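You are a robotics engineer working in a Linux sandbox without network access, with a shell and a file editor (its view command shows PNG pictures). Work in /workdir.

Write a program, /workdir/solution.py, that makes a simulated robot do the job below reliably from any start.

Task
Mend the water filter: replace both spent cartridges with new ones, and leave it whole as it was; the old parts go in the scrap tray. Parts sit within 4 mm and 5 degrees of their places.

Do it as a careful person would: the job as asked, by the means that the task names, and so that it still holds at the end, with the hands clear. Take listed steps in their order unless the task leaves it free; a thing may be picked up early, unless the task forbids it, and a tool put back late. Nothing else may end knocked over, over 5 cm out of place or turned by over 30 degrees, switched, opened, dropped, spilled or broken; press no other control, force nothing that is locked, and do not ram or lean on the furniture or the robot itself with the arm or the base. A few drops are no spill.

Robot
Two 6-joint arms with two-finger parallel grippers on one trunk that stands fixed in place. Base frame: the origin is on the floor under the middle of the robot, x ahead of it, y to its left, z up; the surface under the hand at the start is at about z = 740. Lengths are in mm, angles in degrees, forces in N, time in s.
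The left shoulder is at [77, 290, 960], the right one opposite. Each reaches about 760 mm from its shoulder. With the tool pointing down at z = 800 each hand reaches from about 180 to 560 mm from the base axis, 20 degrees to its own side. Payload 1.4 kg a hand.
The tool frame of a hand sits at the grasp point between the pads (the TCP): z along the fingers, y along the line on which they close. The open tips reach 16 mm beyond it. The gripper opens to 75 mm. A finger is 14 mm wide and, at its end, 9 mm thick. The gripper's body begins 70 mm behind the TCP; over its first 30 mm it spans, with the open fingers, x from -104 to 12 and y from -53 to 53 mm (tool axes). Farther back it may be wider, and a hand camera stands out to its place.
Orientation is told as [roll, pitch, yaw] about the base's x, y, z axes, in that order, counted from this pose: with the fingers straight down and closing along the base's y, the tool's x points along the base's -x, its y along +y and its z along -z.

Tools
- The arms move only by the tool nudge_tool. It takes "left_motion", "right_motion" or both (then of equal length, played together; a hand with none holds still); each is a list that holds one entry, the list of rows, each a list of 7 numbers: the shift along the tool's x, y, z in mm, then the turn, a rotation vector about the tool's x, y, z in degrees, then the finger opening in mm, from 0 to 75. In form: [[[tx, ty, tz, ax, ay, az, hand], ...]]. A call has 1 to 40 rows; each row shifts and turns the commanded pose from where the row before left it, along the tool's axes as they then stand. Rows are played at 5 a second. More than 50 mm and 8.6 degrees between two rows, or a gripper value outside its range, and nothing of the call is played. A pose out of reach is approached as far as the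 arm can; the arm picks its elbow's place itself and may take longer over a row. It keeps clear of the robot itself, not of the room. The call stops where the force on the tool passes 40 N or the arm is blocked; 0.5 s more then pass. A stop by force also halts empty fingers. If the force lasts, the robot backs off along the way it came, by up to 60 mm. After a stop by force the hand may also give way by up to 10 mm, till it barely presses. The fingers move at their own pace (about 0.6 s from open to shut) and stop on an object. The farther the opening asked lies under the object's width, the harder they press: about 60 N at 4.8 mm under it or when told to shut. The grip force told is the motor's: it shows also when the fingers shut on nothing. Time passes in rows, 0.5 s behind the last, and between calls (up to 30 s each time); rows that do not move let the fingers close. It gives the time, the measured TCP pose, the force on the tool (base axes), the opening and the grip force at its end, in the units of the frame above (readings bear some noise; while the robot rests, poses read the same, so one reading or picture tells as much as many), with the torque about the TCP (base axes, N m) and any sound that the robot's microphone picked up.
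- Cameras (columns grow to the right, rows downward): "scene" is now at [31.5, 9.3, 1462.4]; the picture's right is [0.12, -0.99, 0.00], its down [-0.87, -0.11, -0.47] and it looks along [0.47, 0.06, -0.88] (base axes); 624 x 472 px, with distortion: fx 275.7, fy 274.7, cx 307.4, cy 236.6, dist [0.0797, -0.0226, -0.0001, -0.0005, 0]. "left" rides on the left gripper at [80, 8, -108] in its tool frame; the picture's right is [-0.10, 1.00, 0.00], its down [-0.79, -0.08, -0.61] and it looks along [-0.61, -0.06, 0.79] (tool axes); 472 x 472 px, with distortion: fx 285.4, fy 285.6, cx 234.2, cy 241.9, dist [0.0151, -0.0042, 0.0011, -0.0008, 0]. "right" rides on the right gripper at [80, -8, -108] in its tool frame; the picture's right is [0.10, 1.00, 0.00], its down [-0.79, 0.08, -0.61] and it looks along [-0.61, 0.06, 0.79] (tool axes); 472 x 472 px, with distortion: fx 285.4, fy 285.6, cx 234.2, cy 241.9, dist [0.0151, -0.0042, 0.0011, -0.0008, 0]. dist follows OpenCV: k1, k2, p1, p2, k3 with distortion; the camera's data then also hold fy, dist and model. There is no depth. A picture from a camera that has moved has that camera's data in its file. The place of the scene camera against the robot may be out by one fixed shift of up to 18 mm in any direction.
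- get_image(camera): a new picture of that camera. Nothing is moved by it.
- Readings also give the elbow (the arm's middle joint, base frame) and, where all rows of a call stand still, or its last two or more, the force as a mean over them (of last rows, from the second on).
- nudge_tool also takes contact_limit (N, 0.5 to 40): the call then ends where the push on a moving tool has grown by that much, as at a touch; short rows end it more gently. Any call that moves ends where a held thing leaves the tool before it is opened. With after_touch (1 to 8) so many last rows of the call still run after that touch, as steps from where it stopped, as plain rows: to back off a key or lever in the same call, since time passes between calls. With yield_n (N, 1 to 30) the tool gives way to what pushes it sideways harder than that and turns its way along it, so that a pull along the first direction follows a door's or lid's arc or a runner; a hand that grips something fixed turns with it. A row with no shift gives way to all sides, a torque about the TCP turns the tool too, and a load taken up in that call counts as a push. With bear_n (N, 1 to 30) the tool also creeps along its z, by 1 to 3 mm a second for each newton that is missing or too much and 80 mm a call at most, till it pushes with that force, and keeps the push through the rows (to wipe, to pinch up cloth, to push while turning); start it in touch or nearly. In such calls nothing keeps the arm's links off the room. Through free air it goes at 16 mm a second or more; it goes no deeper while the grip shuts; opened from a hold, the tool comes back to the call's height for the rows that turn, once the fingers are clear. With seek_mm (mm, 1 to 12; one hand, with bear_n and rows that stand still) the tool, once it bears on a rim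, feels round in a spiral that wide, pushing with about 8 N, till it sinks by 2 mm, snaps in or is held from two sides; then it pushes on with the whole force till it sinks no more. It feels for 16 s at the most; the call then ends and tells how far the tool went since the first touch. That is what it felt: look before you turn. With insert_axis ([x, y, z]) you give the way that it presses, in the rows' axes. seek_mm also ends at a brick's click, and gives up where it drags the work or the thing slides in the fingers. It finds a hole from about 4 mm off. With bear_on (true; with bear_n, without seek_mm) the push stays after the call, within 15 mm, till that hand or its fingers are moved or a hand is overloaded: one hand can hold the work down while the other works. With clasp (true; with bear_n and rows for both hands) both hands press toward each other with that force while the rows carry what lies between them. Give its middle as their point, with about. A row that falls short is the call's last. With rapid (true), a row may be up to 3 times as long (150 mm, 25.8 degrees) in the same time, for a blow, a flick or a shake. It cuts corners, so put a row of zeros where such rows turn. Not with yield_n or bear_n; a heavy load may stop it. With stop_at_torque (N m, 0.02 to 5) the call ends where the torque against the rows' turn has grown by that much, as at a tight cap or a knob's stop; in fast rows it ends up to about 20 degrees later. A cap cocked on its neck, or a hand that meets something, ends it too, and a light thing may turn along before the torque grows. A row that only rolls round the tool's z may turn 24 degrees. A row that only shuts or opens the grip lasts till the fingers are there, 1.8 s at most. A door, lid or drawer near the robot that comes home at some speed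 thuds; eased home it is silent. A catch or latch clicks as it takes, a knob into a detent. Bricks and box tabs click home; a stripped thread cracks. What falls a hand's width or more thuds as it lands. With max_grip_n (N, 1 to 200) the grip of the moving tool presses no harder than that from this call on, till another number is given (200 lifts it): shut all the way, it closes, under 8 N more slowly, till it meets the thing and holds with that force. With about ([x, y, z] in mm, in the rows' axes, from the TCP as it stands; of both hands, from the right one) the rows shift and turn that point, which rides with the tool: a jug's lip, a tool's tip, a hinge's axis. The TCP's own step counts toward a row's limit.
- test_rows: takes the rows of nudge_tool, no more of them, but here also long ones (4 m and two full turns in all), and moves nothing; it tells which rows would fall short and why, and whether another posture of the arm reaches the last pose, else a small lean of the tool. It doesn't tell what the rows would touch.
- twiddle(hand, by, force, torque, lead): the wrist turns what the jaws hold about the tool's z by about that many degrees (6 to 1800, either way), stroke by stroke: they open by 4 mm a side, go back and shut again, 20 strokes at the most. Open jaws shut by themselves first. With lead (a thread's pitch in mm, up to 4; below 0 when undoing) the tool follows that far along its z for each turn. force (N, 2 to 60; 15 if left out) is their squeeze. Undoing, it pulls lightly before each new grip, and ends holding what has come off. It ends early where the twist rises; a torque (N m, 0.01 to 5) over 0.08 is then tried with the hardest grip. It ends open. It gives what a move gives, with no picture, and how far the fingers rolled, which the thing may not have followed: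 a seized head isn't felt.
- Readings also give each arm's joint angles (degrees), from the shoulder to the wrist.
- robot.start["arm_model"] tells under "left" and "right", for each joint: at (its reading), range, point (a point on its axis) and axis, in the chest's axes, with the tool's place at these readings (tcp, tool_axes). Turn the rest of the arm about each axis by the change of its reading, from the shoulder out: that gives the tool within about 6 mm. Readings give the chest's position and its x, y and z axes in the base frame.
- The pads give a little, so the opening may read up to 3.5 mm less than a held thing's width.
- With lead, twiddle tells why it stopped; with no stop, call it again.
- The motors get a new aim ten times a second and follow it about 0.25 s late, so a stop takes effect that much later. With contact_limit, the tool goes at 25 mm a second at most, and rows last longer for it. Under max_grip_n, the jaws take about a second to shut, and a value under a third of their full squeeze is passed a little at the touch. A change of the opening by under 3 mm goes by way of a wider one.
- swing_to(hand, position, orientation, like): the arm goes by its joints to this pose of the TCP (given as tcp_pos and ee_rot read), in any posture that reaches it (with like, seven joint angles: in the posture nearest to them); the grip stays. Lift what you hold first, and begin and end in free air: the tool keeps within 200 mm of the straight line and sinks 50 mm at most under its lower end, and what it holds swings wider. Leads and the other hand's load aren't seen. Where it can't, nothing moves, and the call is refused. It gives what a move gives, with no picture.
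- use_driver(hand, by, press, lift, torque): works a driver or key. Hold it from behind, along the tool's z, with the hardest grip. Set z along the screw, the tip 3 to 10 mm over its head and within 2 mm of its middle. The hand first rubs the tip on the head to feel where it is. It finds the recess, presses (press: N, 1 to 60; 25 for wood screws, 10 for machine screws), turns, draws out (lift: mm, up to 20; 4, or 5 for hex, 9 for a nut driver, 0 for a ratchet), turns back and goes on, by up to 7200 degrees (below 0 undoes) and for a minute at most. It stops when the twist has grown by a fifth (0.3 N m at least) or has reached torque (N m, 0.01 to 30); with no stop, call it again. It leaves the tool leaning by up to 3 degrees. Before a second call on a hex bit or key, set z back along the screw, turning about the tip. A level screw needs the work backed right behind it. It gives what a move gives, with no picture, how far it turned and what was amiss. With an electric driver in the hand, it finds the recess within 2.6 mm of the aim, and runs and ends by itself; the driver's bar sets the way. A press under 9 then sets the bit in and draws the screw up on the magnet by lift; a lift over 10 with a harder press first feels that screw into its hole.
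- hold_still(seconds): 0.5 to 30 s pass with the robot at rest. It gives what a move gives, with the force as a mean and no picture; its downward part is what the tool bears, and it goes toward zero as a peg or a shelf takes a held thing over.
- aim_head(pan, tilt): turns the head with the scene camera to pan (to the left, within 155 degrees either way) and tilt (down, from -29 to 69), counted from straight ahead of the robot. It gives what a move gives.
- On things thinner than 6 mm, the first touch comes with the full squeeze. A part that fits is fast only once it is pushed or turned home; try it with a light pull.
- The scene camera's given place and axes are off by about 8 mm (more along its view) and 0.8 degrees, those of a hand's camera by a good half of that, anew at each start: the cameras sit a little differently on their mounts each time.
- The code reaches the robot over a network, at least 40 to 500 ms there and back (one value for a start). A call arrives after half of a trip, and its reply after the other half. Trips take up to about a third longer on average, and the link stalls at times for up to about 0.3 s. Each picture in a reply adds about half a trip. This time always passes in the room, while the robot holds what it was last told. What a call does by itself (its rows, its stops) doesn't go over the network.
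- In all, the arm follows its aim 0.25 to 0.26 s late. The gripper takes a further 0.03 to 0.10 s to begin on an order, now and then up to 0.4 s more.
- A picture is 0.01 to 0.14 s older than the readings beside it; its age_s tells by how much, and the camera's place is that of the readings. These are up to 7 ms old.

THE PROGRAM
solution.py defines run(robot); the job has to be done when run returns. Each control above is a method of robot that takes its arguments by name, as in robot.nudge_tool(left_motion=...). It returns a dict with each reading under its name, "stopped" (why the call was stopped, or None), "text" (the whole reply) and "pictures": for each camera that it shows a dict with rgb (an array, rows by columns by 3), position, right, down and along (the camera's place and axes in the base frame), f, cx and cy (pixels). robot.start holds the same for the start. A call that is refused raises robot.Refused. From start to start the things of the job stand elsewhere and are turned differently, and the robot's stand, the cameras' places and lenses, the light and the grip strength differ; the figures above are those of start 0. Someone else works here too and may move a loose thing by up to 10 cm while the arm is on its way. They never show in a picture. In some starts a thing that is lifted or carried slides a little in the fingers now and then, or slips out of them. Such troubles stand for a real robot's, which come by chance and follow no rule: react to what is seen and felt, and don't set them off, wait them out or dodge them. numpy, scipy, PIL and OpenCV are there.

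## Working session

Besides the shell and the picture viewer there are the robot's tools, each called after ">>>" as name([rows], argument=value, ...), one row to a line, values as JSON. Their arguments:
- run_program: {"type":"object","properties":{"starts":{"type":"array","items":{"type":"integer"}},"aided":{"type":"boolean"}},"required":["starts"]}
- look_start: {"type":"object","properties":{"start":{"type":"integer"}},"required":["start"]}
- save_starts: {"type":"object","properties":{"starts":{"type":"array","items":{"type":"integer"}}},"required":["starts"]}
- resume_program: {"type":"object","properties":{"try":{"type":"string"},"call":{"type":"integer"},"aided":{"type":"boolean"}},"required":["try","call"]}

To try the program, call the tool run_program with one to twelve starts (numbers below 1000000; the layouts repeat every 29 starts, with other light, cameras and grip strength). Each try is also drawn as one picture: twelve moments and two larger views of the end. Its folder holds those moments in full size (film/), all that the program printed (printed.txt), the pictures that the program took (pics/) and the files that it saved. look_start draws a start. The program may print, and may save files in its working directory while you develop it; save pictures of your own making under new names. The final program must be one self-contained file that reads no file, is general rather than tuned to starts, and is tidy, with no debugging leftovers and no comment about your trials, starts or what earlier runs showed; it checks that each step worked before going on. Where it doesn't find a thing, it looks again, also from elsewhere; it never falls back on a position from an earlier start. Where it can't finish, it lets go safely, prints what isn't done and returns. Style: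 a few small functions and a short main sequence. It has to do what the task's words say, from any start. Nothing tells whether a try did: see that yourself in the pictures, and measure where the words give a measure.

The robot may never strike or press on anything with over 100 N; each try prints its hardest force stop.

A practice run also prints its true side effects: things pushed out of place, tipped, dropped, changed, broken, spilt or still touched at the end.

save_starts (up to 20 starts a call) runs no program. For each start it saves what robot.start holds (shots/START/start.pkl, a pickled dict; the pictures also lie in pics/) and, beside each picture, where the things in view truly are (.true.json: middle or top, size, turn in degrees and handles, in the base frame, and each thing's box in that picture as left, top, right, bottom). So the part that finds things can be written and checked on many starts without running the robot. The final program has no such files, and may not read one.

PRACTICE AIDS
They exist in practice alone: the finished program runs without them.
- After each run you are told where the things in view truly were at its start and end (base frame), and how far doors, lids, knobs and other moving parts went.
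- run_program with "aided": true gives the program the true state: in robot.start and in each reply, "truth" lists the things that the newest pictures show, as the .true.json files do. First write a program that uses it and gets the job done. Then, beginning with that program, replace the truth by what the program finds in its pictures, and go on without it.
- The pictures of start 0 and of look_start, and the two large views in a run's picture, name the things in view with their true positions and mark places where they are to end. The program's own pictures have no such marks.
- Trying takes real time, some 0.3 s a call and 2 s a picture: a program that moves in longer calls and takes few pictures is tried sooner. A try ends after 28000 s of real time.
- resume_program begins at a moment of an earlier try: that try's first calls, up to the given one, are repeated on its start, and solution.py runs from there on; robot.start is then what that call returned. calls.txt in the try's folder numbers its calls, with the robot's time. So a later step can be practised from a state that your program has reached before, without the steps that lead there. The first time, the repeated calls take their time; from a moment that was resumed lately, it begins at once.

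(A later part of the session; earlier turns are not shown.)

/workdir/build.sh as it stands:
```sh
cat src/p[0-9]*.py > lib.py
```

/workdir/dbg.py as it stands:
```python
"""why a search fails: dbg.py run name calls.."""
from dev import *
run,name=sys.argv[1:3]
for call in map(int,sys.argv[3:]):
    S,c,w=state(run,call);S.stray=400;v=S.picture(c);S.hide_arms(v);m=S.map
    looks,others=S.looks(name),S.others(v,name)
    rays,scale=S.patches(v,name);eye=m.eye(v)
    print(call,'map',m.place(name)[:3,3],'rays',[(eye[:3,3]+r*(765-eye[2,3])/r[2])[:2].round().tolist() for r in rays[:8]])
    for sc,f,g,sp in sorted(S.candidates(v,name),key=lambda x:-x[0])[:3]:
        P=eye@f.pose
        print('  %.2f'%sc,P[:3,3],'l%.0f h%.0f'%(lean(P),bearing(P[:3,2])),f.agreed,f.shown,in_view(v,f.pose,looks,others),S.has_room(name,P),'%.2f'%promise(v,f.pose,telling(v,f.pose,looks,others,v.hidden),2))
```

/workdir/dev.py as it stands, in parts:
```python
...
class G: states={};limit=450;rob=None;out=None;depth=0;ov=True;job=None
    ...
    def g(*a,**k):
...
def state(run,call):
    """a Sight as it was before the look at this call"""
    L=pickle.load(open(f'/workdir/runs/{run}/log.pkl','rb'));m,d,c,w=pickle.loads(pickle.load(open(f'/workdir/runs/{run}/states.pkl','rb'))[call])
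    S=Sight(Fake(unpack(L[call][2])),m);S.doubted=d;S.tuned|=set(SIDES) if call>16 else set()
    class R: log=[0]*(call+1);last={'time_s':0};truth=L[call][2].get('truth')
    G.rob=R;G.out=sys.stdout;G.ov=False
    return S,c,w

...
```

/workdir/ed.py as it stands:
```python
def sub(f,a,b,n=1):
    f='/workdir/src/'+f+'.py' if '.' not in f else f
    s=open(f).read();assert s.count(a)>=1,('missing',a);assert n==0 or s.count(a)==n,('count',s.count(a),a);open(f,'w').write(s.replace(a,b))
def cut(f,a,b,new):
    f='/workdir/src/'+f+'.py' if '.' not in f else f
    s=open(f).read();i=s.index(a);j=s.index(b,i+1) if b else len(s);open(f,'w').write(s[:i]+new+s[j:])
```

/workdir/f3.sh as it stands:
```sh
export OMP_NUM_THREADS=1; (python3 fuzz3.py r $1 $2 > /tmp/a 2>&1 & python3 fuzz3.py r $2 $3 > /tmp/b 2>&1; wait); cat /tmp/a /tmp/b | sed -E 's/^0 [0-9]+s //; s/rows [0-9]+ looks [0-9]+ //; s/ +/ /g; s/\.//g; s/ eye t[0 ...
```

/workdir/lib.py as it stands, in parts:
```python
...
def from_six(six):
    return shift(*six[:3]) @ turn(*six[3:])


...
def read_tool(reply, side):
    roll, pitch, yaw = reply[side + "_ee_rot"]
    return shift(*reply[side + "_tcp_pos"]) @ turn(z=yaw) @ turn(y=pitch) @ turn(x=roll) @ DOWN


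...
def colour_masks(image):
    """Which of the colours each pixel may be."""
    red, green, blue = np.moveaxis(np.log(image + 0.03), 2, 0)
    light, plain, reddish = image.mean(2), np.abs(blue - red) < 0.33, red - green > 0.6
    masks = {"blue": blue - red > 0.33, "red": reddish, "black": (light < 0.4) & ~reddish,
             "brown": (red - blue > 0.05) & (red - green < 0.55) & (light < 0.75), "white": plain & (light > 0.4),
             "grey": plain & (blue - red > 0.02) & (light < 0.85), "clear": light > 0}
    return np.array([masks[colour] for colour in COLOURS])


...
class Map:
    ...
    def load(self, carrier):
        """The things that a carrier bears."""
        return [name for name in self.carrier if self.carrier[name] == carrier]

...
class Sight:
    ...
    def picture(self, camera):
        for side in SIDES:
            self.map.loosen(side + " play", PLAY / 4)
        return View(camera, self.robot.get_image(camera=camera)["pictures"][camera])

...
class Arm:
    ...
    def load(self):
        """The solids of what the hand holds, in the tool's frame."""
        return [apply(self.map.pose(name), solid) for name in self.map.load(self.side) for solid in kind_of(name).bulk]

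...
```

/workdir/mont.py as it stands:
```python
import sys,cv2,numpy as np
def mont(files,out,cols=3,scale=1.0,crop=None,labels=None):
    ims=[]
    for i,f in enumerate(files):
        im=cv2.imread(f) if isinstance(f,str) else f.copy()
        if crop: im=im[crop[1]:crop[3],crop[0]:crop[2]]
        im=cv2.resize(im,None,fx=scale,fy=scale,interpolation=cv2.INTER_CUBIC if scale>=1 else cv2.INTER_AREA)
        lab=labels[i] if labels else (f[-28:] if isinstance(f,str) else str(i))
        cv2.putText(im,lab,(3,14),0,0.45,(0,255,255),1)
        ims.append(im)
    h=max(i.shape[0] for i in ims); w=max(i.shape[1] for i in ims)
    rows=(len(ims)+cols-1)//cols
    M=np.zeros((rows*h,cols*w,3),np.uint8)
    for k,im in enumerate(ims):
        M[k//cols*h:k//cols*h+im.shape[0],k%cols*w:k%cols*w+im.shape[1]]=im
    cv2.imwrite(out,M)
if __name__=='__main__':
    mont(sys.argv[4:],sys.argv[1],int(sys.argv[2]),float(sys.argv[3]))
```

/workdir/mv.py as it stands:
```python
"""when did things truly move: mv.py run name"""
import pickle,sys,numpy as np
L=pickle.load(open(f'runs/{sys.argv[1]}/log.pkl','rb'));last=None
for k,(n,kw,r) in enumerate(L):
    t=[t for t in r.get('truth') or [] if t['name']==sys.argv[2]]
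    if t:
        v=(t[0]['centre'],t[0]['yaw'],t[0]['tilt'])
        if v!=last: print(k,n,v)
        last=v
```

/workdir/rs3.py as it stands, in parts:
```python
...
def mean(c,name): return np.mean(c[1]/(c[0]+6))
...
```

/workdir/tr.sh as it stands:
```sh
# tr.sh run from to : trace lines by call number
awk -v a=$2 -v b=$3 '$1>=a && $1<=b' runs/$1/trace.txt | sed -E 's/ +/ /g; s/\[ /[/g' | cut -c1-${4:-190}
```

```bash
cd /workdir; sh tr.sh 043_start206 150 215 150
```

```text
150 354 =look right fir sp1 try let hor fr1 ERR holder(-4,0,0|0)
150 354 mount fresh 1 [array([0.3, 0.2, 0.2]), array([73.8, 0.2, 0.2])]
150 354 install 
150 354 pick fresh 2
151 362 =travel (250,-420,1040 t10 h-30) r miss [-2.5 -4. -1.2] [0.5 0.2 -0.3] F[2 0 0] w55.9
151 362 grasp left fresh 2 (656,185,763 t35 h-7) grip (-2,0,-54 t125 h0)
152 364 =jaws 62 F[-1 0 -1] w62.4
153 368 =travel (611,191,828 t35 h-7) l miss [-1.9 -0.6 -2.7] [0.1 0.4 -0. ] F[-5 2 0] w62.4
154 369 =move (611,191,828 t35 h-7) l miss [1.8 -0.7 1.5] [0.2 -0.3 -0.1] F[1 0 1] w62.4
154 369 =settle l miss [1.8 -0.7 1.5] [0.2 -0.3 -0.1] F[1 0 1] w62.4
155 369 =look left let hor fr2 ERR fresh2(-4,1,-1|1)
156 372 =move (637,187,792 t34 h-7) l miss [-1.6 -1.5 0. ] [-0.1 0.3 0. ] F[-7 1 0] w62.4
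158 376 =settle l miss [-1.2 0.3 0.4] [-0.2 0.3 -0.1] F[-5 0 1] w62.4
159 376 =look left fr2 ERR fresh2(-4,1,-1|0)
160 379 =move (657,185,763 t35 h-8) l miss [-1. -2.3 1.1] [0.2 -0. -0.2] F[-7 0 2] w62.4
162 382 =settle l miss [0. -0.2 1.1] [0.1 -0. -0.2] F[-8 1 1] w62.4
163 384 =jaws 0 F[-8 2 0] w42.5
164 386 =move (657,185,789 t35 h-7) l miss [-2.3 0.5 -12.6] [-0.1 1.1 -0.1] F[5 -1 -2] w42.5
165 388 =move (657,185,819 t35 h-7) l miss [-1.7 0.6 -13.1] [-0.1 1.1 -0.1] F[1 -1 -1] w42.5
166 388 =look left let fr2(2,-1,-2|1)[in hand [-4.5 -0.2 -57. ] l90] ERR 
166 388 hand_over fresh 2
167 413 !! stopped in row 9 (left hand): the held thing left the tool; the commanded pose is now the measured one None 
167 413 TROUBLE the left arm was stopped
167 413 recover 
170 417 =jaws 0 F[-4 1 -2] w0.0
171 419 =jaws 62 F[-5 0 -1] w62.5
173 421 install 
174 426 =travel (527,207,892 t40 h-11) l miss [-0.1 0.4 -4.3] [-0.1 0.5 -0.1] F[2 0 0] w62.5
175 426 =look left let hor DOUBT {'fresh 2'} ERR 
176 431 =travel (433,226,1042 t25 h-11) l miss [3.5 0.4 -0.4] [-0.2 -0.2 0. ] F[-1 0 0] w62.5
177 431 =look left fir let hor DOUBT {'fresh 2'} ERR 
178 437 =travel (250,420,1040 t10 h30) l miss [0.2 0.5 2.3] [-0. -0.2 0.1] F[0 -2 0] w62.5
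179 437 =look scene fir sp1 sp2(1,1,0|0) try let hor DOUBT {'fresh 2'} ERR spent2(3,1,2|1)
180 443 =travel (568,156,916 t25 h24) l miss [0.3 0.3 -4.1] [-0. 0.6 0.3] F[4 -2 0] w62.5
181 443 =look left hor DOUBT {'fresh 2'} ERR 
182 450 =travel (431,173,910 t40 h25) l miss [1.5 0.9 -2.5] [-0.2 0.7 0. ] F[1 1 -1] w62.5
183 450 =look left hor DOUBT {'fresh 2'} ERR 
184 457 =travel (458,15,934 t25 h4) l miss [1.7 0.6 -2. ] [-0.2 0.2 -0.2] F[0 0 1] w62.5
185 457 =look left fir let hor DOUBT {'fresh 2'} ERR 
186 464 =travel (262,197,934 t25 h18) l miss [0.9 -1.8 1.7] [0. -0.1 0.2] F[0 -1 1] w62.5
187 464 =look left fir let hor DOUBT {'fresh 2'} ERR 
188 468 =travel (259,34,934 t25 h-11) l miss [0.1 0.9 -4.5] [-0.6 0.4 -0.2] F[0 -1 -1] w62.5
189 468 =look left fir try let hor DOUBT {'fresh 2'} ERR 
190 477 =travel (250,420,1040 t10 h30) l miss [1.2 -0.4 1.9] [-0. -0.1 0.2] F[-1 0 -1] w62.5
191 482 =travel (481,-253,934 t25 h47) r miss [2.1 1. 1.1] [0.3 -0.2 0.4] F[2 1 -1] w55.9
192 482 =look right fir sp1 try let DOUBT {'fresh 2'} ERR 
193 487 =travel (289,-259,934 t25 h55) r miss [-3.6 -0.5 2.2] [0.2 -0. 0.2] F[-2 -1 -1] w55.9
194 487 =look right fir try let DOUBT {'fresh 2'} ERR 
195 492 =travel (425,-467,971 t25 h20) r miss [-1.2 -0.6 1.2] [-0.2 0.2 0.2] F[2 -2 2] w55.9
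196 492 =look right hod try let DOUBT {'fresh 2'} ERR hood(5,-4,0|2)
197 497 =travel (295,-436,946 t12 h9) r miss [-0.7 0.8 3.3] [0.4 -0.9 0.1] F[-4 3 -1] w55.9
198 497 =look right fir hod try let DOUBT {'fresh 2'} ERR hood(5,-3,0|2)
199 503 =travel (464,-633,934 t25 h-22) r miss [-2.9 4.4 0.5] [-0.1 0.9 0.4] F[-4 4 -2] w55.9
200 503 =look right hod DOUBT {'fresh 2'} ERR hood(5,-3,0|1)
201 509 =travel (226,-626,910 t40 h-18) r miss [-2. 1.9 2.9] [0.4 -0. 0.3] F[0 1 0] w55.9
202 509 =look right hod DOUBT {'fresh 2'} ERR hood(5,-3,0|1)
202 509 TROUBLE not found: fresh 2
202 509 recover 
206 514 install 
207 518 =travel (250,-420,1040 t10 h-30) r miss [-0.7 2.2 6.4] [-0.6 -1.4 0.2] F[-1 2 0] w55.9
208 522 =travel (498,213,860 t55 h-11) l miss [-2.5 0.6 -4.8] [0.5 1. -0.3] F[0 0 0] w62.5
209 522 =look left let hor fr2(35,-29,-2|178) ERR fresh2(24,30,-3|-1)
209 522 pick fresh 2
209 522 TROUBLE no hand can take fresh 2
209 522 recover 
213 530 install 
214 534 =travel (559,182,891 t40 h-13) l miss [2.9 2.3 -2.6] [-0. 0. -0.2] F[-2 1 0] w62.5
215 534 =look left let hor DOUBT {'fresh 2'} ERR 
```

```bash
cd /workdir; python3 mv.py 043_start206 'fresh cartridge' | tail -3; python3 - <<'E'
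import cv2,numpy as np
I=[cv2.resize(cv2.imread('/workdir/runs/043_start206/ov/%03d.jpg'%k),(472,472)) for k in (159,166,175,177,179,209)]
cv2.imwrite('/workdir/v/a.png',np.vstack([np.hstack(I[:3]),np.hstack(I[3:])]))
E
```

```text
144 nudge_tool ([443.0, -81.0, 830.0], 39.0, 0)
145 nudge_tool ([443.0, -81.0, 825.0], 39.0, 0)
146 nudge_tool ([443.0, -80.0, 825.0], 39.0, 0)
```

View /workdir/v/a.png

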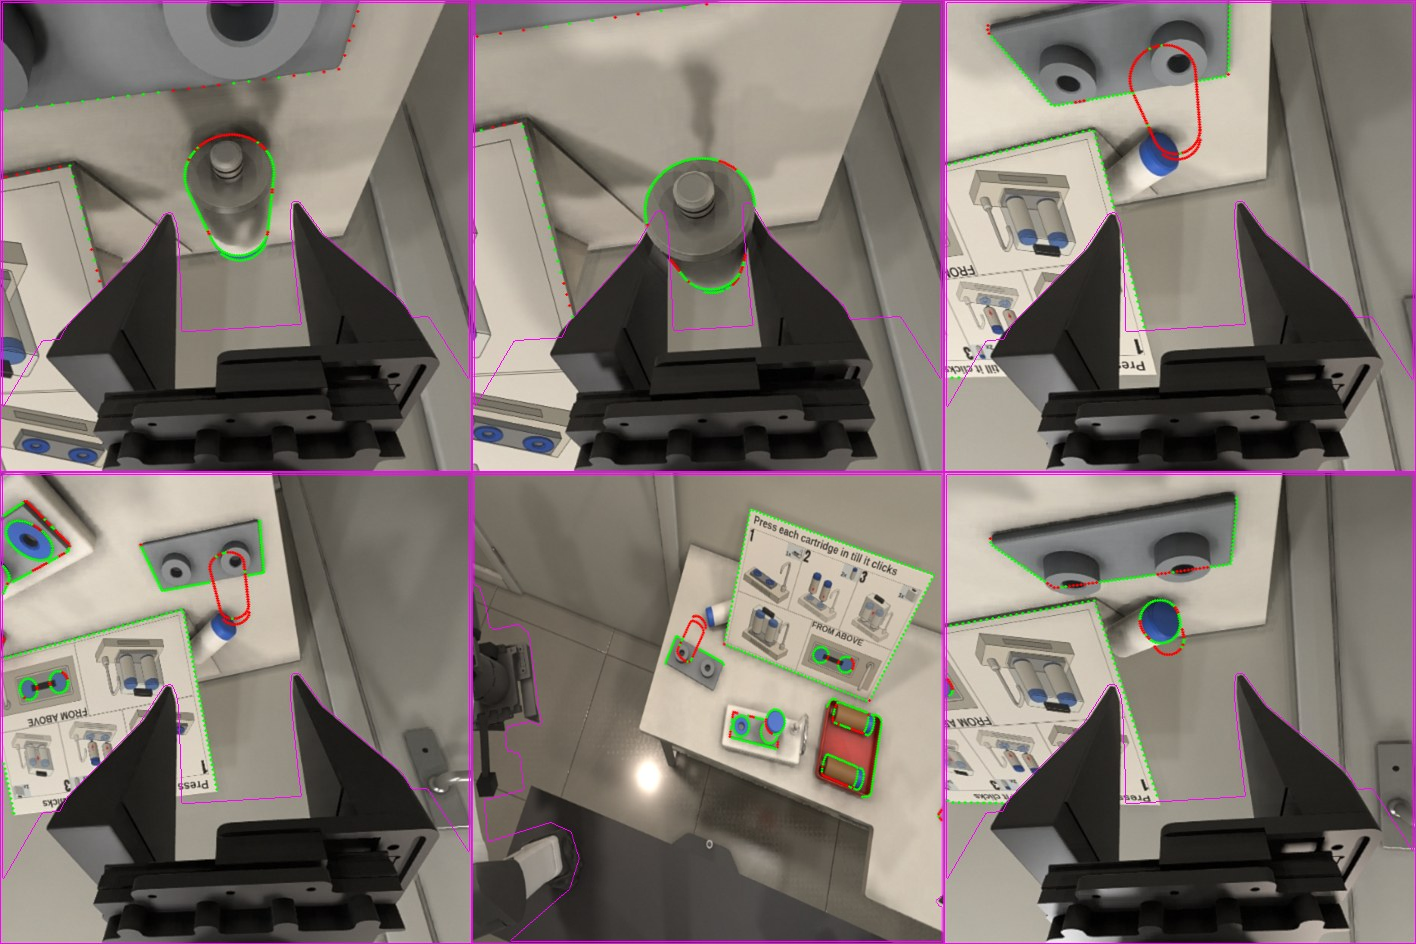

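```bash
cd /workdir; cat > path.py <<'E'
"""commanded path of a call: path.py run call"""
from off import *
L=pickle.load(open(f'runs/{sys.argv[1]}/log.pkl','rb'))
for c in map(int,sys.argv[2:]):
    n,kw,r=L[c];s=list(kw)[0].split('_')[0];p=next(x[2] for x in L[c-1::-1] if s+'_tcp_pos' in x[2]);T=read_tool(p,s);o=[]
    for row in kw[s+'_motion'][0]: T=T@from_six(np.array(row[:6]));o.append('(%.0f,%.0f,%.0f)'%tuple(T[:3,3]))
    print(c,' '.join(o),'| end',r[s+'_tcp_pos'],r['stopped'])
E
python3 path.py 043_start209 30 233 258; python3 path.py 043_start206 167; cat rt1.py | head -40; cat fuzz3.py
```

```text
30 (468,-20,1047) (466,-21,1058) (463,-21,1069) (460,-21,1080) (456,-22,1090) (480,-50,1080) (498,-79,1078) (515,-110,1076) (530,-142,1074) (542,-175,1073) (552,-209,1071) (560,-244,1070) (565,-280,1068) (568,-316,1067) (568,-352,1066) (565,-389,1065) (560,-425,1064) (553,-462,1064) (542,-497,1063) (529,-532,1062) (514,-567,1062) (516,-567,1065) (521,-565,1049) (524,-566,1034) (526,-567,1017) (526,-568,1001) (524,-570,985) (523,-569,968) (521,-567,952) (521,-567,952) (521,-567,952) (521,-568,947) | end [517.4, -563.8, 926.6] None
233 (539,-540,936) (553,-515,951) (564,-490,966) (573,-464,981) (579,-437,997) (583,-410,1012) (584,-383,1026) (583,-356,1041) (580,-329,1055) (574,-303,1069) (566,-278,1083) (553,-244,1095) (545,-209,1096) (535,-176,1097) (522,-143,1099) (507,-112,1101) (490,-82,1102) (471,-53,1104) (451,-26,1106) (464,-27,1099) (466,-23,1088) (469,-22,1077) (471,-22,1066) (473,-22,1054) (473,-22,1054) (473,-22,1054) (471,-20,1048) | end [586.3, -384.1, 1047.7] stopped in row 9 (right hand): the held thing left the tool; the commanded pose is now the measured one
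258 (623,-409,926) (616,-408,936) (607,-412,946) (598,-411,956) (588,-409,966) (577,-408,976) (565,-406,986) (569,-385,1001) (573,-364,1016) (574,-328,1032) (572,-292,1048) (567,-257,1064) (559,-222,1079) (548,-189,1095) (537,-159,1096) (524,-129,1097) (510,-101,1098) (494,-73,1099) (476,-47,1100) (457,-23,1101) (465,-28,1091) (466,-24,1079) (469,-24,1068) (471,-24,1057) (472,-24,1046) (472,-24,1046) (472,-24,1046) (472,-22,1039) | end [568.5, -288.4, 1059.6] stopped in row 13 (right hand): the held thing left the tool; the commanded pose is now the measured one
167 (637,177,826) (627,179,850) (615,178,874) (602,180,898) (587,183,922) (570,187,946) (552,190,969) (554,175,968) (553,161,975) (551,148,982) (547,135,988) (543,122,994) (538,110,1000) (532,98,1006) (524,87,1012) (516,76,1017) (507,65,1022) (497,55,1026) (486,46,1031) (475,38,1034) (463,30,1038) (450,23,1041) (437,16,1043) (423,10,1045) (408,5,1047) (394,1,1048) (378,-2,1048) (363,-5,1048) (347,-7,1048) (331,-8,1047) (331,-8,1047) (331,-8,1047) (336,-7,1043) | end [563.7, 184.4, 976.0] stopped in row 9 (left hand): the held thing left the tool; the commanded pose is now the measured one
"""rate loaded routes"""
from off import *
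P=[pickle.loads(p) for k in (0,1) for p in pickle.load(open(f'v/routes{k}.pkl','rb'))]
def rate(show=None,part=slice(None)):
    out={}
    for n,(i,m,side,goal,opening,load) in list(enumerate(P))[part]:
        name=m.load(side)[0];t=time.time();lib.CHANCE=np.random.default_rng(0)
        try: Q=Room(m,side).route(goal,opening,load)
        except Trouble: print('fail',n,i,name);continue
        t=time.time()-t;pts=[apply(m.tool(side,q),np.vstack(load)) for q in [m.joints[side]]+Q]
        x=np.array([p[:,0].mean() for p in pts])-m.place('tray')[0,3];z=np.array([p[:,2].min() for p in pts])-TABLE
        key=name[:5]+('M' if goal[2,3]>985 and name in FRESH else 'H' if name in FRESH and m.place(side)[2,3]>975 else '')
        out.setdefault(key,[]).append((x.min(),min(x[0],x[-1]),(x<-90).sum(),z.max(),len(Q),t))
        if show==key: print(n,i,side,'x %d..%d..%d z %d n %d out %d %.1fs'%(x[0],x.min(),x[-1],z.max(),len(Q),(x<-90).sum(),t))
    for k,v in out.items():
        v=np.array(v);print(k,len(v),'xmin',np.percentile(v[:,0],[0,10,25,50]).round(),'ends',np.percentile(v[:,1],[0,10,50]).round(),'steps out %.1f of %.1f'%(v[:,2].mean(),v[:,4].mean()),'zmax',np.percentile(v[:,3],[50,90,100]).round(),'t %.1f %.1f'%(v[:,5].mean(),v[:,5].max()))
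if __name__=='__main__': rate(*sys.argv[1:])
"""kinematic test: a hood that lies on its side"""
from fuzz import *
def trial(seed):
    P=layout(seed);g=np.random.default_rng(seed+999);t=P['tray'][:3,3];n='hood'
    def G_(p): return min(gap(blk(n,p),blk(b,P[b])) for b in P)
    while 1:
        h=g.uniform(-180,180) if g.random()<.5 else g.choice([-30,150,180,0])+g.normal(0,20)
        p=shift(*t+(g.uniform(-80,130),g.uniform(-380,-130) if g.random()<.5 else g.uniform(-190,-130),29.3))@turn(z=h+90)@turn(x=90)@shift(z=-65)
        if p[1,0]>0: p=p@turn(z=180)
        if G_(p)>0: break
    sim.true_poses=lambda i:P
    def run(robot):
        job=lib.Job(robot);job.sight.look('scene')
        for a in job.arms.values(): a.rest()
        job.map.set('hood',np.zeros(6),p);job.sight.bare&=~((abs(GRID[:,0]-t[0])<86)&(abs(GRID[:,1]-t[1])<71))
        job.sight.bare|=(GRID[:,0]>t[0]-130)&(GRID[:,0]<t[0]+260)&(GRID[:,1]<t[1]-72)
        d=lambda p:'%s h%.0f'%(apply(p,(0,0,65))[:2].round(),bearing(p[:3,2]))
        job.notes.append('seed %d tray %s at %s:'%(seed,t[:2],d(p)))
        job.map.set('spent 1',np.zeros(6),shift(*t+(-40,46,26))@turn(x=-90))
        for k in range(8):
            job.troubles=k+1;job.sight.doubted.clear()
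            try: (put_on_hood if seed%2 else park_hood)(job);job.notes.append('OK%d'%k);break
            except Trouble as e: job.notes.append('[%s]'%(d(job.map.place('hood')) if 'no hand' in str(e) else e))
        else: job.notes.append('FAIL');return
        if seed%2==0:
            for k in range(9):
                job.troubles=k
                try: put_on_hood(job);job.notes.append('ON%d'%k);break
                except Trouble as e: job.notes.append('x')
            else: job.notes.append('FAIL')
    lib.run=run;sim.main(0)
for s in (range(int(A[1]),int(A[2])) if A[0]=='r' else map(int,A)): trial(s)
```

```bash
cd /workdir; cat > q2.py <<'E'
from dev import *
out=[]
for call in (266,268,276,286):
    S,c,w=state('043_start209',call);v=S.picture(c)
    L=v.image.mean(2)
    out.append(np.uint8(np.clip(v.image[:236,:,::-1]*200,0,255)))
    pts={266:(47,122),268:(90,105),276:(166,192),286:(344,143)}[call]
    x,y=pts;print(call,v.image[y,x],'around',np.round(L[y-20:y+21:4,x],2))
cv2.imwrite('v/a.png',cv2.resize(np.vstack([np.hstack(out[:2]),np.hstack(out[2:])]),None,fx=1.5,fy=1.5))
E
python3 q2.py; cat bench.py | head -40; ls *.py | tr '\n' ' '
```

```text
266 [0.4 0.5 0.5] around [0.7 0.6 0.6 0.6 0.4 0.5 0.5 0.5 0.8 0.9 0.8]
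268 [0.5 0.5 0.5] around [0.8 0.8 0.7 0.6 0.6 0.5 0.4 0.5 0.6 0.7 0.8]
276 [0.4 0.4 0.4] around [0.8 0.8 0.7 0.6 0.5 0.4 0.4 0.5 0.6 0.6 0.7]
286 [0.4 0.4 0.4] around [0.6 0.6 0.8 0.8 0.4 0.4 0.5 0.6 0.7 0.7 0.7]
"""replays the looks of a recorded run through the present perception"""
from dev import *
def bench(run,hook=None,stop=10**6,out=None):
    L=pickle.load(open(f'runs/{run}/log.pkl','rb'));ST={k:pickle.loads(v) for k,v in pickle.load(open(f'runs/{run}/states.pkl','rb')).items()}
    st=unpack(L[0][2]);rob=Fake(st);m=Map(st);S=Sight(rob,m);opening={h:75 for h in SIDES};rows=[]
    class R: log=[0];last={'time_s':0};truth=None
    G.rob=R;G.out=out or open('/tmp/bench_%s.txt'%run,'w');G.ov=False
    for k,(n,kw,r) in enumerate(L[:stop+1]):
        if k==0 or 'refused' in r: continue
        R.log=[0]*(k+1);nxt=next((ST[j][0] for j in sorted(ST) if j>k),None)
        if n=='nudge_tool':
            side=list(kw)[0].split('_')[0];o=kw[side+'_motion'][0][0][6]
            if o>0 and opening[side]==0:
                for t in m.load(side): m.let_go(t)
            m.note(r)
            if o==0 and opening[side]>0 and nxt:
                for t in nxt.load(side): m.take(t,side,inv(nxt.pose(t)))
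            if r.get('heard'): m.loosen('filter',NUDGED)
            opening[side]=o
        elif n=='get_image':
            rob.pics=unpack(r)['pictures'];R.truth=r.get('truth')
            if k not in ST: S.check_camera(kw['camera']);continue
            old,_,c,w=ST[k]
            for t in old.carrier:
                if old.carrier[t]=='filter' and m.carrier.get(t,'filter')!='filter': m.set(t,np.zeros(6),m.place('filter')@old.pose(t),'filter')
            if hook: hook(k,S,c,w)
            seen=S.look(c,w)
            if R.truth and 'filter' in m.carrier: rows.append((k,c,seen,dict(m.carrier),errors(m,R.truth),set(S.doubted)))
            if hook: hook(-k,S,c,w)
    return rows
def report(run,rows):
    out=[]
    for k,c,seen,car,E,d in rows:
        for t in car:
            if car[t]==c and t in E and 'filter' in E:
                e=E[t][0]-E['filter'][0]*(1,1,0)
                out.append('%d%s%s(%.0f,%.0f,%.0f|%.0f)'%(k,t[0],'' if t in seen else '?',*e,E[t][1])+('f%.0f'%E['filter'][1] if abs(E['filter'][1])>1.5 else ''))
    print(run,' '.join(out),'| doubts',sum(len(r[5]) for r in rows),'of',len(rows))
if __name__=='__main__':
    for run in sys.argv[1:]:
bench.py carry.py dbg.py dev.py dev_solution.py e.py ed.py ff.py fin.py fuzz.py fuzz2.py fuzz3.py g1.py g2.py hb.py ih.py ins.py jump.py lay.py lf.py lib.py lie.py lie2.py lie3.py mont.py mv.py off.py path.py pull.py q.py q2.py r1.py r2.py r3.py res_solution.py rs.py rs2.py rs3.py rt0.py rt1.py rt2.py rt3.py rt4.py s1.py s2.py s3.py show_truth.py shp.py sim.py sim2.py slid.py solution.py sv.py t1.py t3.py t4.py unseen.py 
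```

View /workdir/v/a.png

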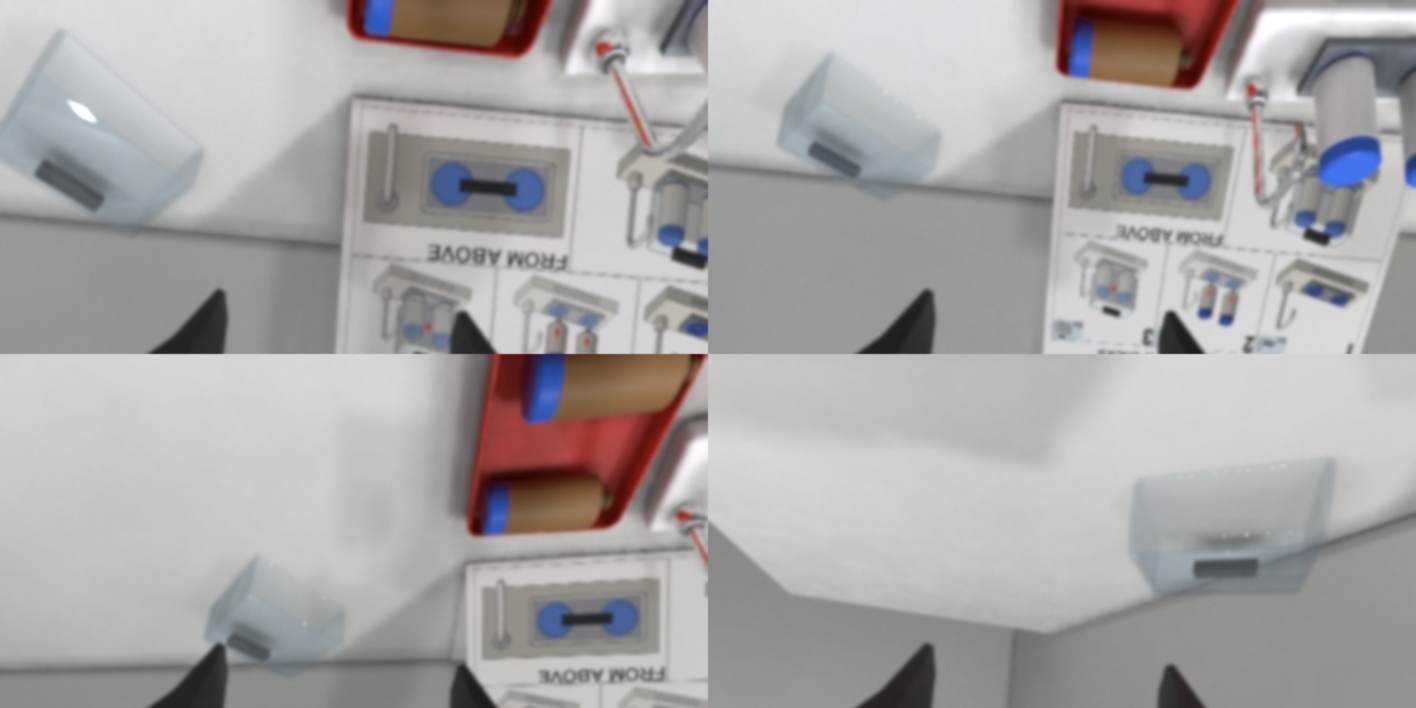

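```bash
cd /workdir; python3 - <<'E'
from ed import *
sub('p3','''    masks = {"blue": blue - red > 0.33, "red": reddish, "black": (light < 0.4) & ~reddish,''','''    dark = light < np.clip(0.8 * cv2.blur(light, (41, 41)), 0.4, 0.55)
    masks = {"blue": blue - red > 0.33, "red": reddish, "black": dark & ~reddish,''')
E
sh build.sh; python3 dbg.py 043_start209 hood 266 268 276 286 304 306 308 310 312 314 316 318 | cut -c1-150
```

```text
266 map [ 561.3 -299.3  744.7] rays [[684.0, -591.0], [492.0, -69.0], [638.0, -155.0], [706.0, 114.0], [838.0, 249.0], [493.0, -147.0], [489.0, -190.0
  0.68 [ 598.  -489.1  767.9] l89 h-47 [46. 78.] [ 47 135] True True 0.90
  0.66 [ 598.  -489.2  767.9] l89 h-47 [45. 76.] [ 47 135] True True 0.90
  0.57 [ 570.8 -513.   766.2] l86 h-31 [44. 24.] [ 47 102] True True 0.88
268 map [ 561.3 -299.3  744.7] rays [[462.0, -29.0], [478.0, -68.0], [690.0, -585.0], [485.0, 4.0], [569.0, 34.0], [658.0, -152.0], [742.0, 120.0], [4
  0.67 [ 602.4 -488.8  763.4] l89 h-47 [36. 74.] [ 36 124] True True 0.92
  0.67 [ 601.7 -488.6  764. ] l89 h-47 [36. 73.] [ 36 124] True True 0.92
  0.66 [ 601.3 -488.6  764.4] l89 h-47 [36. 72.] [ 36 124] True True 0.92
276 map [ 561.3 -299.3  744.7] rays [[377.0, -250.0], [482.0, -265.0], [453.0, -153.0], [657.0, -146.0], [693.0, -585.0], [383.0, -174.0], [1127.0, 23
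  0.60 [ 603.8 -489.9  763.5] l88 h-47 [26. 53.] [ 27 100] True True 0.87
  0.59 [ 603.2 -490.2  764.4] l89 h-47 [25. 54.] [ 27 100] True True 0.87
  0.55 [ 602.7 -490.7  765.2] l89 h-46 [23. 55.] [ 27 101] True True 0.87
286 map [ 561.3 -299.3  744.7] rays [[697.0, -594.0]]
  0.61 [ 597.6 -487.   768.9] l90 h-47 [42. 64.] [ 42 150] True True 0.93
  0.61 [ 597.6 -487.   768.9] l90 h-47 [42. 63.] [ 42 150] True True 0.93
  0.61 [ 597.6 -487.   768.9] l90 h-47 [42. 63.] [ 42 150] True True 0.93
304 map [ 561.3 -299.3  744.7] rays [[684.0, -591.0], [490.0, -69.0], [705.0, 119.0], [640.0, -152.0], [840.0, 248.0], [491.0, -147.0], [490.0, -189.0
  0.64 [ 597.9 -488.7  768. ] l89 h-47 [47. 57.] [ 48 129] True True 0.94
  0.64 [ 597.7 -488.5  768.3] l89 h-47 [47. 56.] [ 48 129] True True 0.94
  0.55 [ 609.  -482.3  764.7] l89 h-52 [48. 18.] [ 48 131] True True 0.94
306 map [ 561.3 -299.3  744.7] rays [[690.0, -585.0], [638.0, -151.0], [501.0, -148.0], [510.0, -235.0], [1038.0, 224.0], [1008.0, 151.0], [745.0, -31
  0.64 [ 599.1 -488.1  766.2] l89 h-47 [45. 29.] [45 93] True True 0.94
  0.64 [ 598.5 -488.   767. ] l89 h-47 [45. 29.] [45 93] True True 0.94
  0.58 [ 585.  -499.7  768.1] l89 h-39 [44.  7.] [45 85] True True 0.92
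308 map [ 561.3 -299.3  744.7] rays [[-121.0, 323.0], [467.0, -13.0], [268.0, 160.0], [228.0, 110.0], [283.0, 64.0], [-126.0, 269.0], [-128.0, 234.0],
  0.32 [ 566.6 -186.   740. ] l0 h99 [14. 10.] [31 62] True False 0.44
  0.32 [ 547.8 -188.6  771.3] l2 h59 [14. 28.] [32 87] True True 0.40
  0.32 [ 549.5 -186.   768.5] l1 h-18 [14. 30.] [32 94] True True 0.40
310 map [ 561.3 -299.3  744.7] rays [[462.0, -28.0], [478.0, -67.0], [484.0, 3.0], [695.0, -587.0], [569.0, 35.0], [660.0, -149.0], [744.0, 121.0], [4
  0.67 [ 603.7 -489.2  766.4] l90 h-47 [36. 74.] [ 36 125] True True 0.92
  0.67 [ 603.9 -489.1  766.1] l89 h-47 [36. 73.] [ 36 124] True True 0.92
  0.38 [639.3  37.6 776.9] l8 h31 [9. 0.] [16  0] True False 0.53
312 map [ 561.3 -299.3  744.7] rays [[466.0, -2.0], [469.0, -66.0], [453.0, 134.0], [376.0, -246.0], [370.0, -266.0], [549.0, 115.0], [653.0, -155.0],
  0.33 [ 322.8 -264.7  740. ] l0 h162 [16. 12.] [40 52] False True 0.37
  0.22 [ 479.  -211.   775.7] l7 h30 [13. 35.] [ 51 117] True True 0.30
  0.21 [ 524.3 -181.6  740.2] l0 h137 [10. 18.] [43 74] True False 0.26
314 map [ 561.3 -299.3  744.7] rays [[685.0, -584.0], [649.0, -148.0], [649.0, -169.0], [491.0, -191.0], [479.0, -256.0], [516.0, -255.0], [517.0, -22
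  0.63 [ 597.1 -489.2  767.8] l89 h-47 [27. 62.] [ 28 102] True True 0.87
  0.63 [ 597.9 -489.3  767.2] l89 h-47 [27. 62.] [ 28 102] True True 0.87
  0.55 [ 606.6 -485.1  765.4] l89 h-52 [28. 33.] [ 28 101] True True 0.87
316 map [ 561.3 -299.3  744.7] rays [[281.0, -278.0], [285.0, -312.0], [277.0, 13.0], [150.0, -71.0], [283.0, -71.0], [285.0, -143.0], [236.0, -102.0]
  0.30 [ 231.6 -110.7  770.3] l4 h69 [35.  2.] [ 74 140] True True 0.47
  0.28 [ 514.3 -193.   740.1] l1 h97 [14. 15.] [46 47] True False 0.30
  0.27 [ 514.2 -192.6  740.1] l0 h96 [14. 13.] [47 48] True False 0.26
318 map [ 561.3 -299.3  744.7] rays [[148.0, -493.0], [154.0, -568.0], [280.0, -317.0], [381.0, -261.0], [329.0, -257.0], [477.0, -278.0], [689.0, -59
  0.45 [ 599.4 -488.1  767.3] l89 h-47 [17. 35.] [27 59] True True 0.57
  0.44 [ 597.8 -488.3  768.6] l89 h-46 [17. 35.] [27 60] True True 0.57
  0.38 [ 674.9 -460.4  767.3] l90 h-83 [17.  4.] [22 48] True True 0.72
```

```bash
cd /workdir; cat res_solution.py; cat v/which; python3 - <<'E'
s=open('/workdir/fuzz3.py').read()
s=s.replace("h=g.uniform(-180,180) if g.random()<.5 else g.choice([-30,150,180,0])+g.normal(0,20)","h=g.uniform(-180,180) if g.random()<.5 else g.normal(-30,30)")
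s=s.replace("g.uniform(-80,130),g.uniform(-380,-130) if g.random()<.5 else g.uniform(-190,-130),29.3","g.uniform(100,250),g.uniform(-380,-100),29.3")
s=s.replace("t[0]+260","t[0]+330")
open('/workdir/fuzz4.py','w').write(s)
E
sed 's/fuzz3/fuzz4/g' f3.sh > f4.sh; time sh f4.sh 0 10 20
```

```text
import sys;sys.path.insert(0,'/workdir')
import dev,pickle
def run(robot):
    m=pickle.load(open('/workdir/v/%s.pkl'%open('/workdir/v/which').read().strip(),'rb'))[0]
    dev.resume(robot,m,skip=('scrap','install','check_tray'))
m133
0:ssssssssFAIL 1:sssPPOK3 2:ssPOK2PON0 3:ssssssssFAIL 4:sPOK1PON0 5:PPOK0 6:POK0PON0 7:ssssssssFAIL 8:POK0PON0 9:sPPOK1 10:sPOK1PON0 11:sPPOK1 12:ssssssssFAIL 13:sPsPOK2 14:sPOK1PON0 15:ssssssssFAIL 16:ssssssssFAIL 17:sPPOK1 18:ssssssssFAIL 19:ssssssssFAIL 
real	2m21.616s
user	4m10.331s
sys	0m0.314s
```

```bash
cd /workdir; ls; wc -l lib.py; cat build.sh f3.sh f4.sh
```

```text
__pycache__
b.sh
ba2.pkl
bench.py
build.sh
carry.py
dbg.py
dev.py
dev_solution.py
e.py
ed.py
f3.sh
f4.sh
ff.py
fin.py
fuzz.py
fuzz2.py
fuzz3.py
fuzz4.py
g1.py
g2.py
hb.py
hb.sh
ih.py
ins.py
jump.py
lay.py
lf.py
lib.py
lie.py
lie2.py
lie3.py
mont.py
mv.py
off.py
old
path.py
pics
pull.py
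q.py
q2.py
r1.py
r2.py
r3.py
res_solution.py
rs.py
rs2.py
rs3.py
rt0.py
rt1.py
rt2.py
rt3.py
rt4.py
runs
s1.py
s2.py
s3.py
shots
show_truth.py
shp.py
sim.py
sim.sh
sim2.py
slid.py
solution.py
src
start0
sv.py
t1.py
t3.py
t4.py
tr.sh
unseen.py
v
1679 lib.py
cat src/p[0-9]*.py > lib.py
export OMP_NUM_THREADS=1; (python3 fuzz3.py r $1 $2 > /tmp/a 2>&1 & python3 fuzz3.py r $2 $3 > /tmp/b 2>&1; wait); cat /tmp/a /tmp/b | sed -E 's/^0 [0-9]+s //; s/rows [0-9]+ looks [0-9]+ //; s/ +/ /g; s/\.//g; s/ eye t[0-9]+ h-?[0-9]+//g; s/ho:[rl]w[0-9]+ t[0-9]+ h-?[0-9]+ ->\([-0-9,]+\) t[0-9]+ h-?[0-9]+ l0\|/P/g; s/tray \[[^]]*\] //; s/\[\[[^]]*\] h-?[0-9]+\]/s/g; s/seed //; s/ at .*:/:/; s/ //g' | tr '\n' ' '
export OMP_NUM_THREADS=1; (python3 fuzz4.py r $1 $2 > /tmp/a 2>&1 & python3 fuzz4.py r $2 $3 > /tmp/b 2>&1; wait); cat /tmp/a /tmp/b | sed -E 's/^0 [0-9]+s //; s/rows [0-9]+ looks [0-9]+ //; s/ +/ /g; s/\.//g; s/ eye t[0-9]+ h-?[0-9]+//g; s/ho:[rl]w[0-9]+ t[0-9]+ h-?[0-9]+ ->\([-0-9,]+\) t[0-9]+ h-?[0-9]+ l0\|/P/g; s/tray \[[^]]*\] //; s/\[\[[^]]*\] h-?[0-9]+\]/s/g; s/seed //; s/ at .*:/:/; s/ //g' | tr '\n' ' '
```

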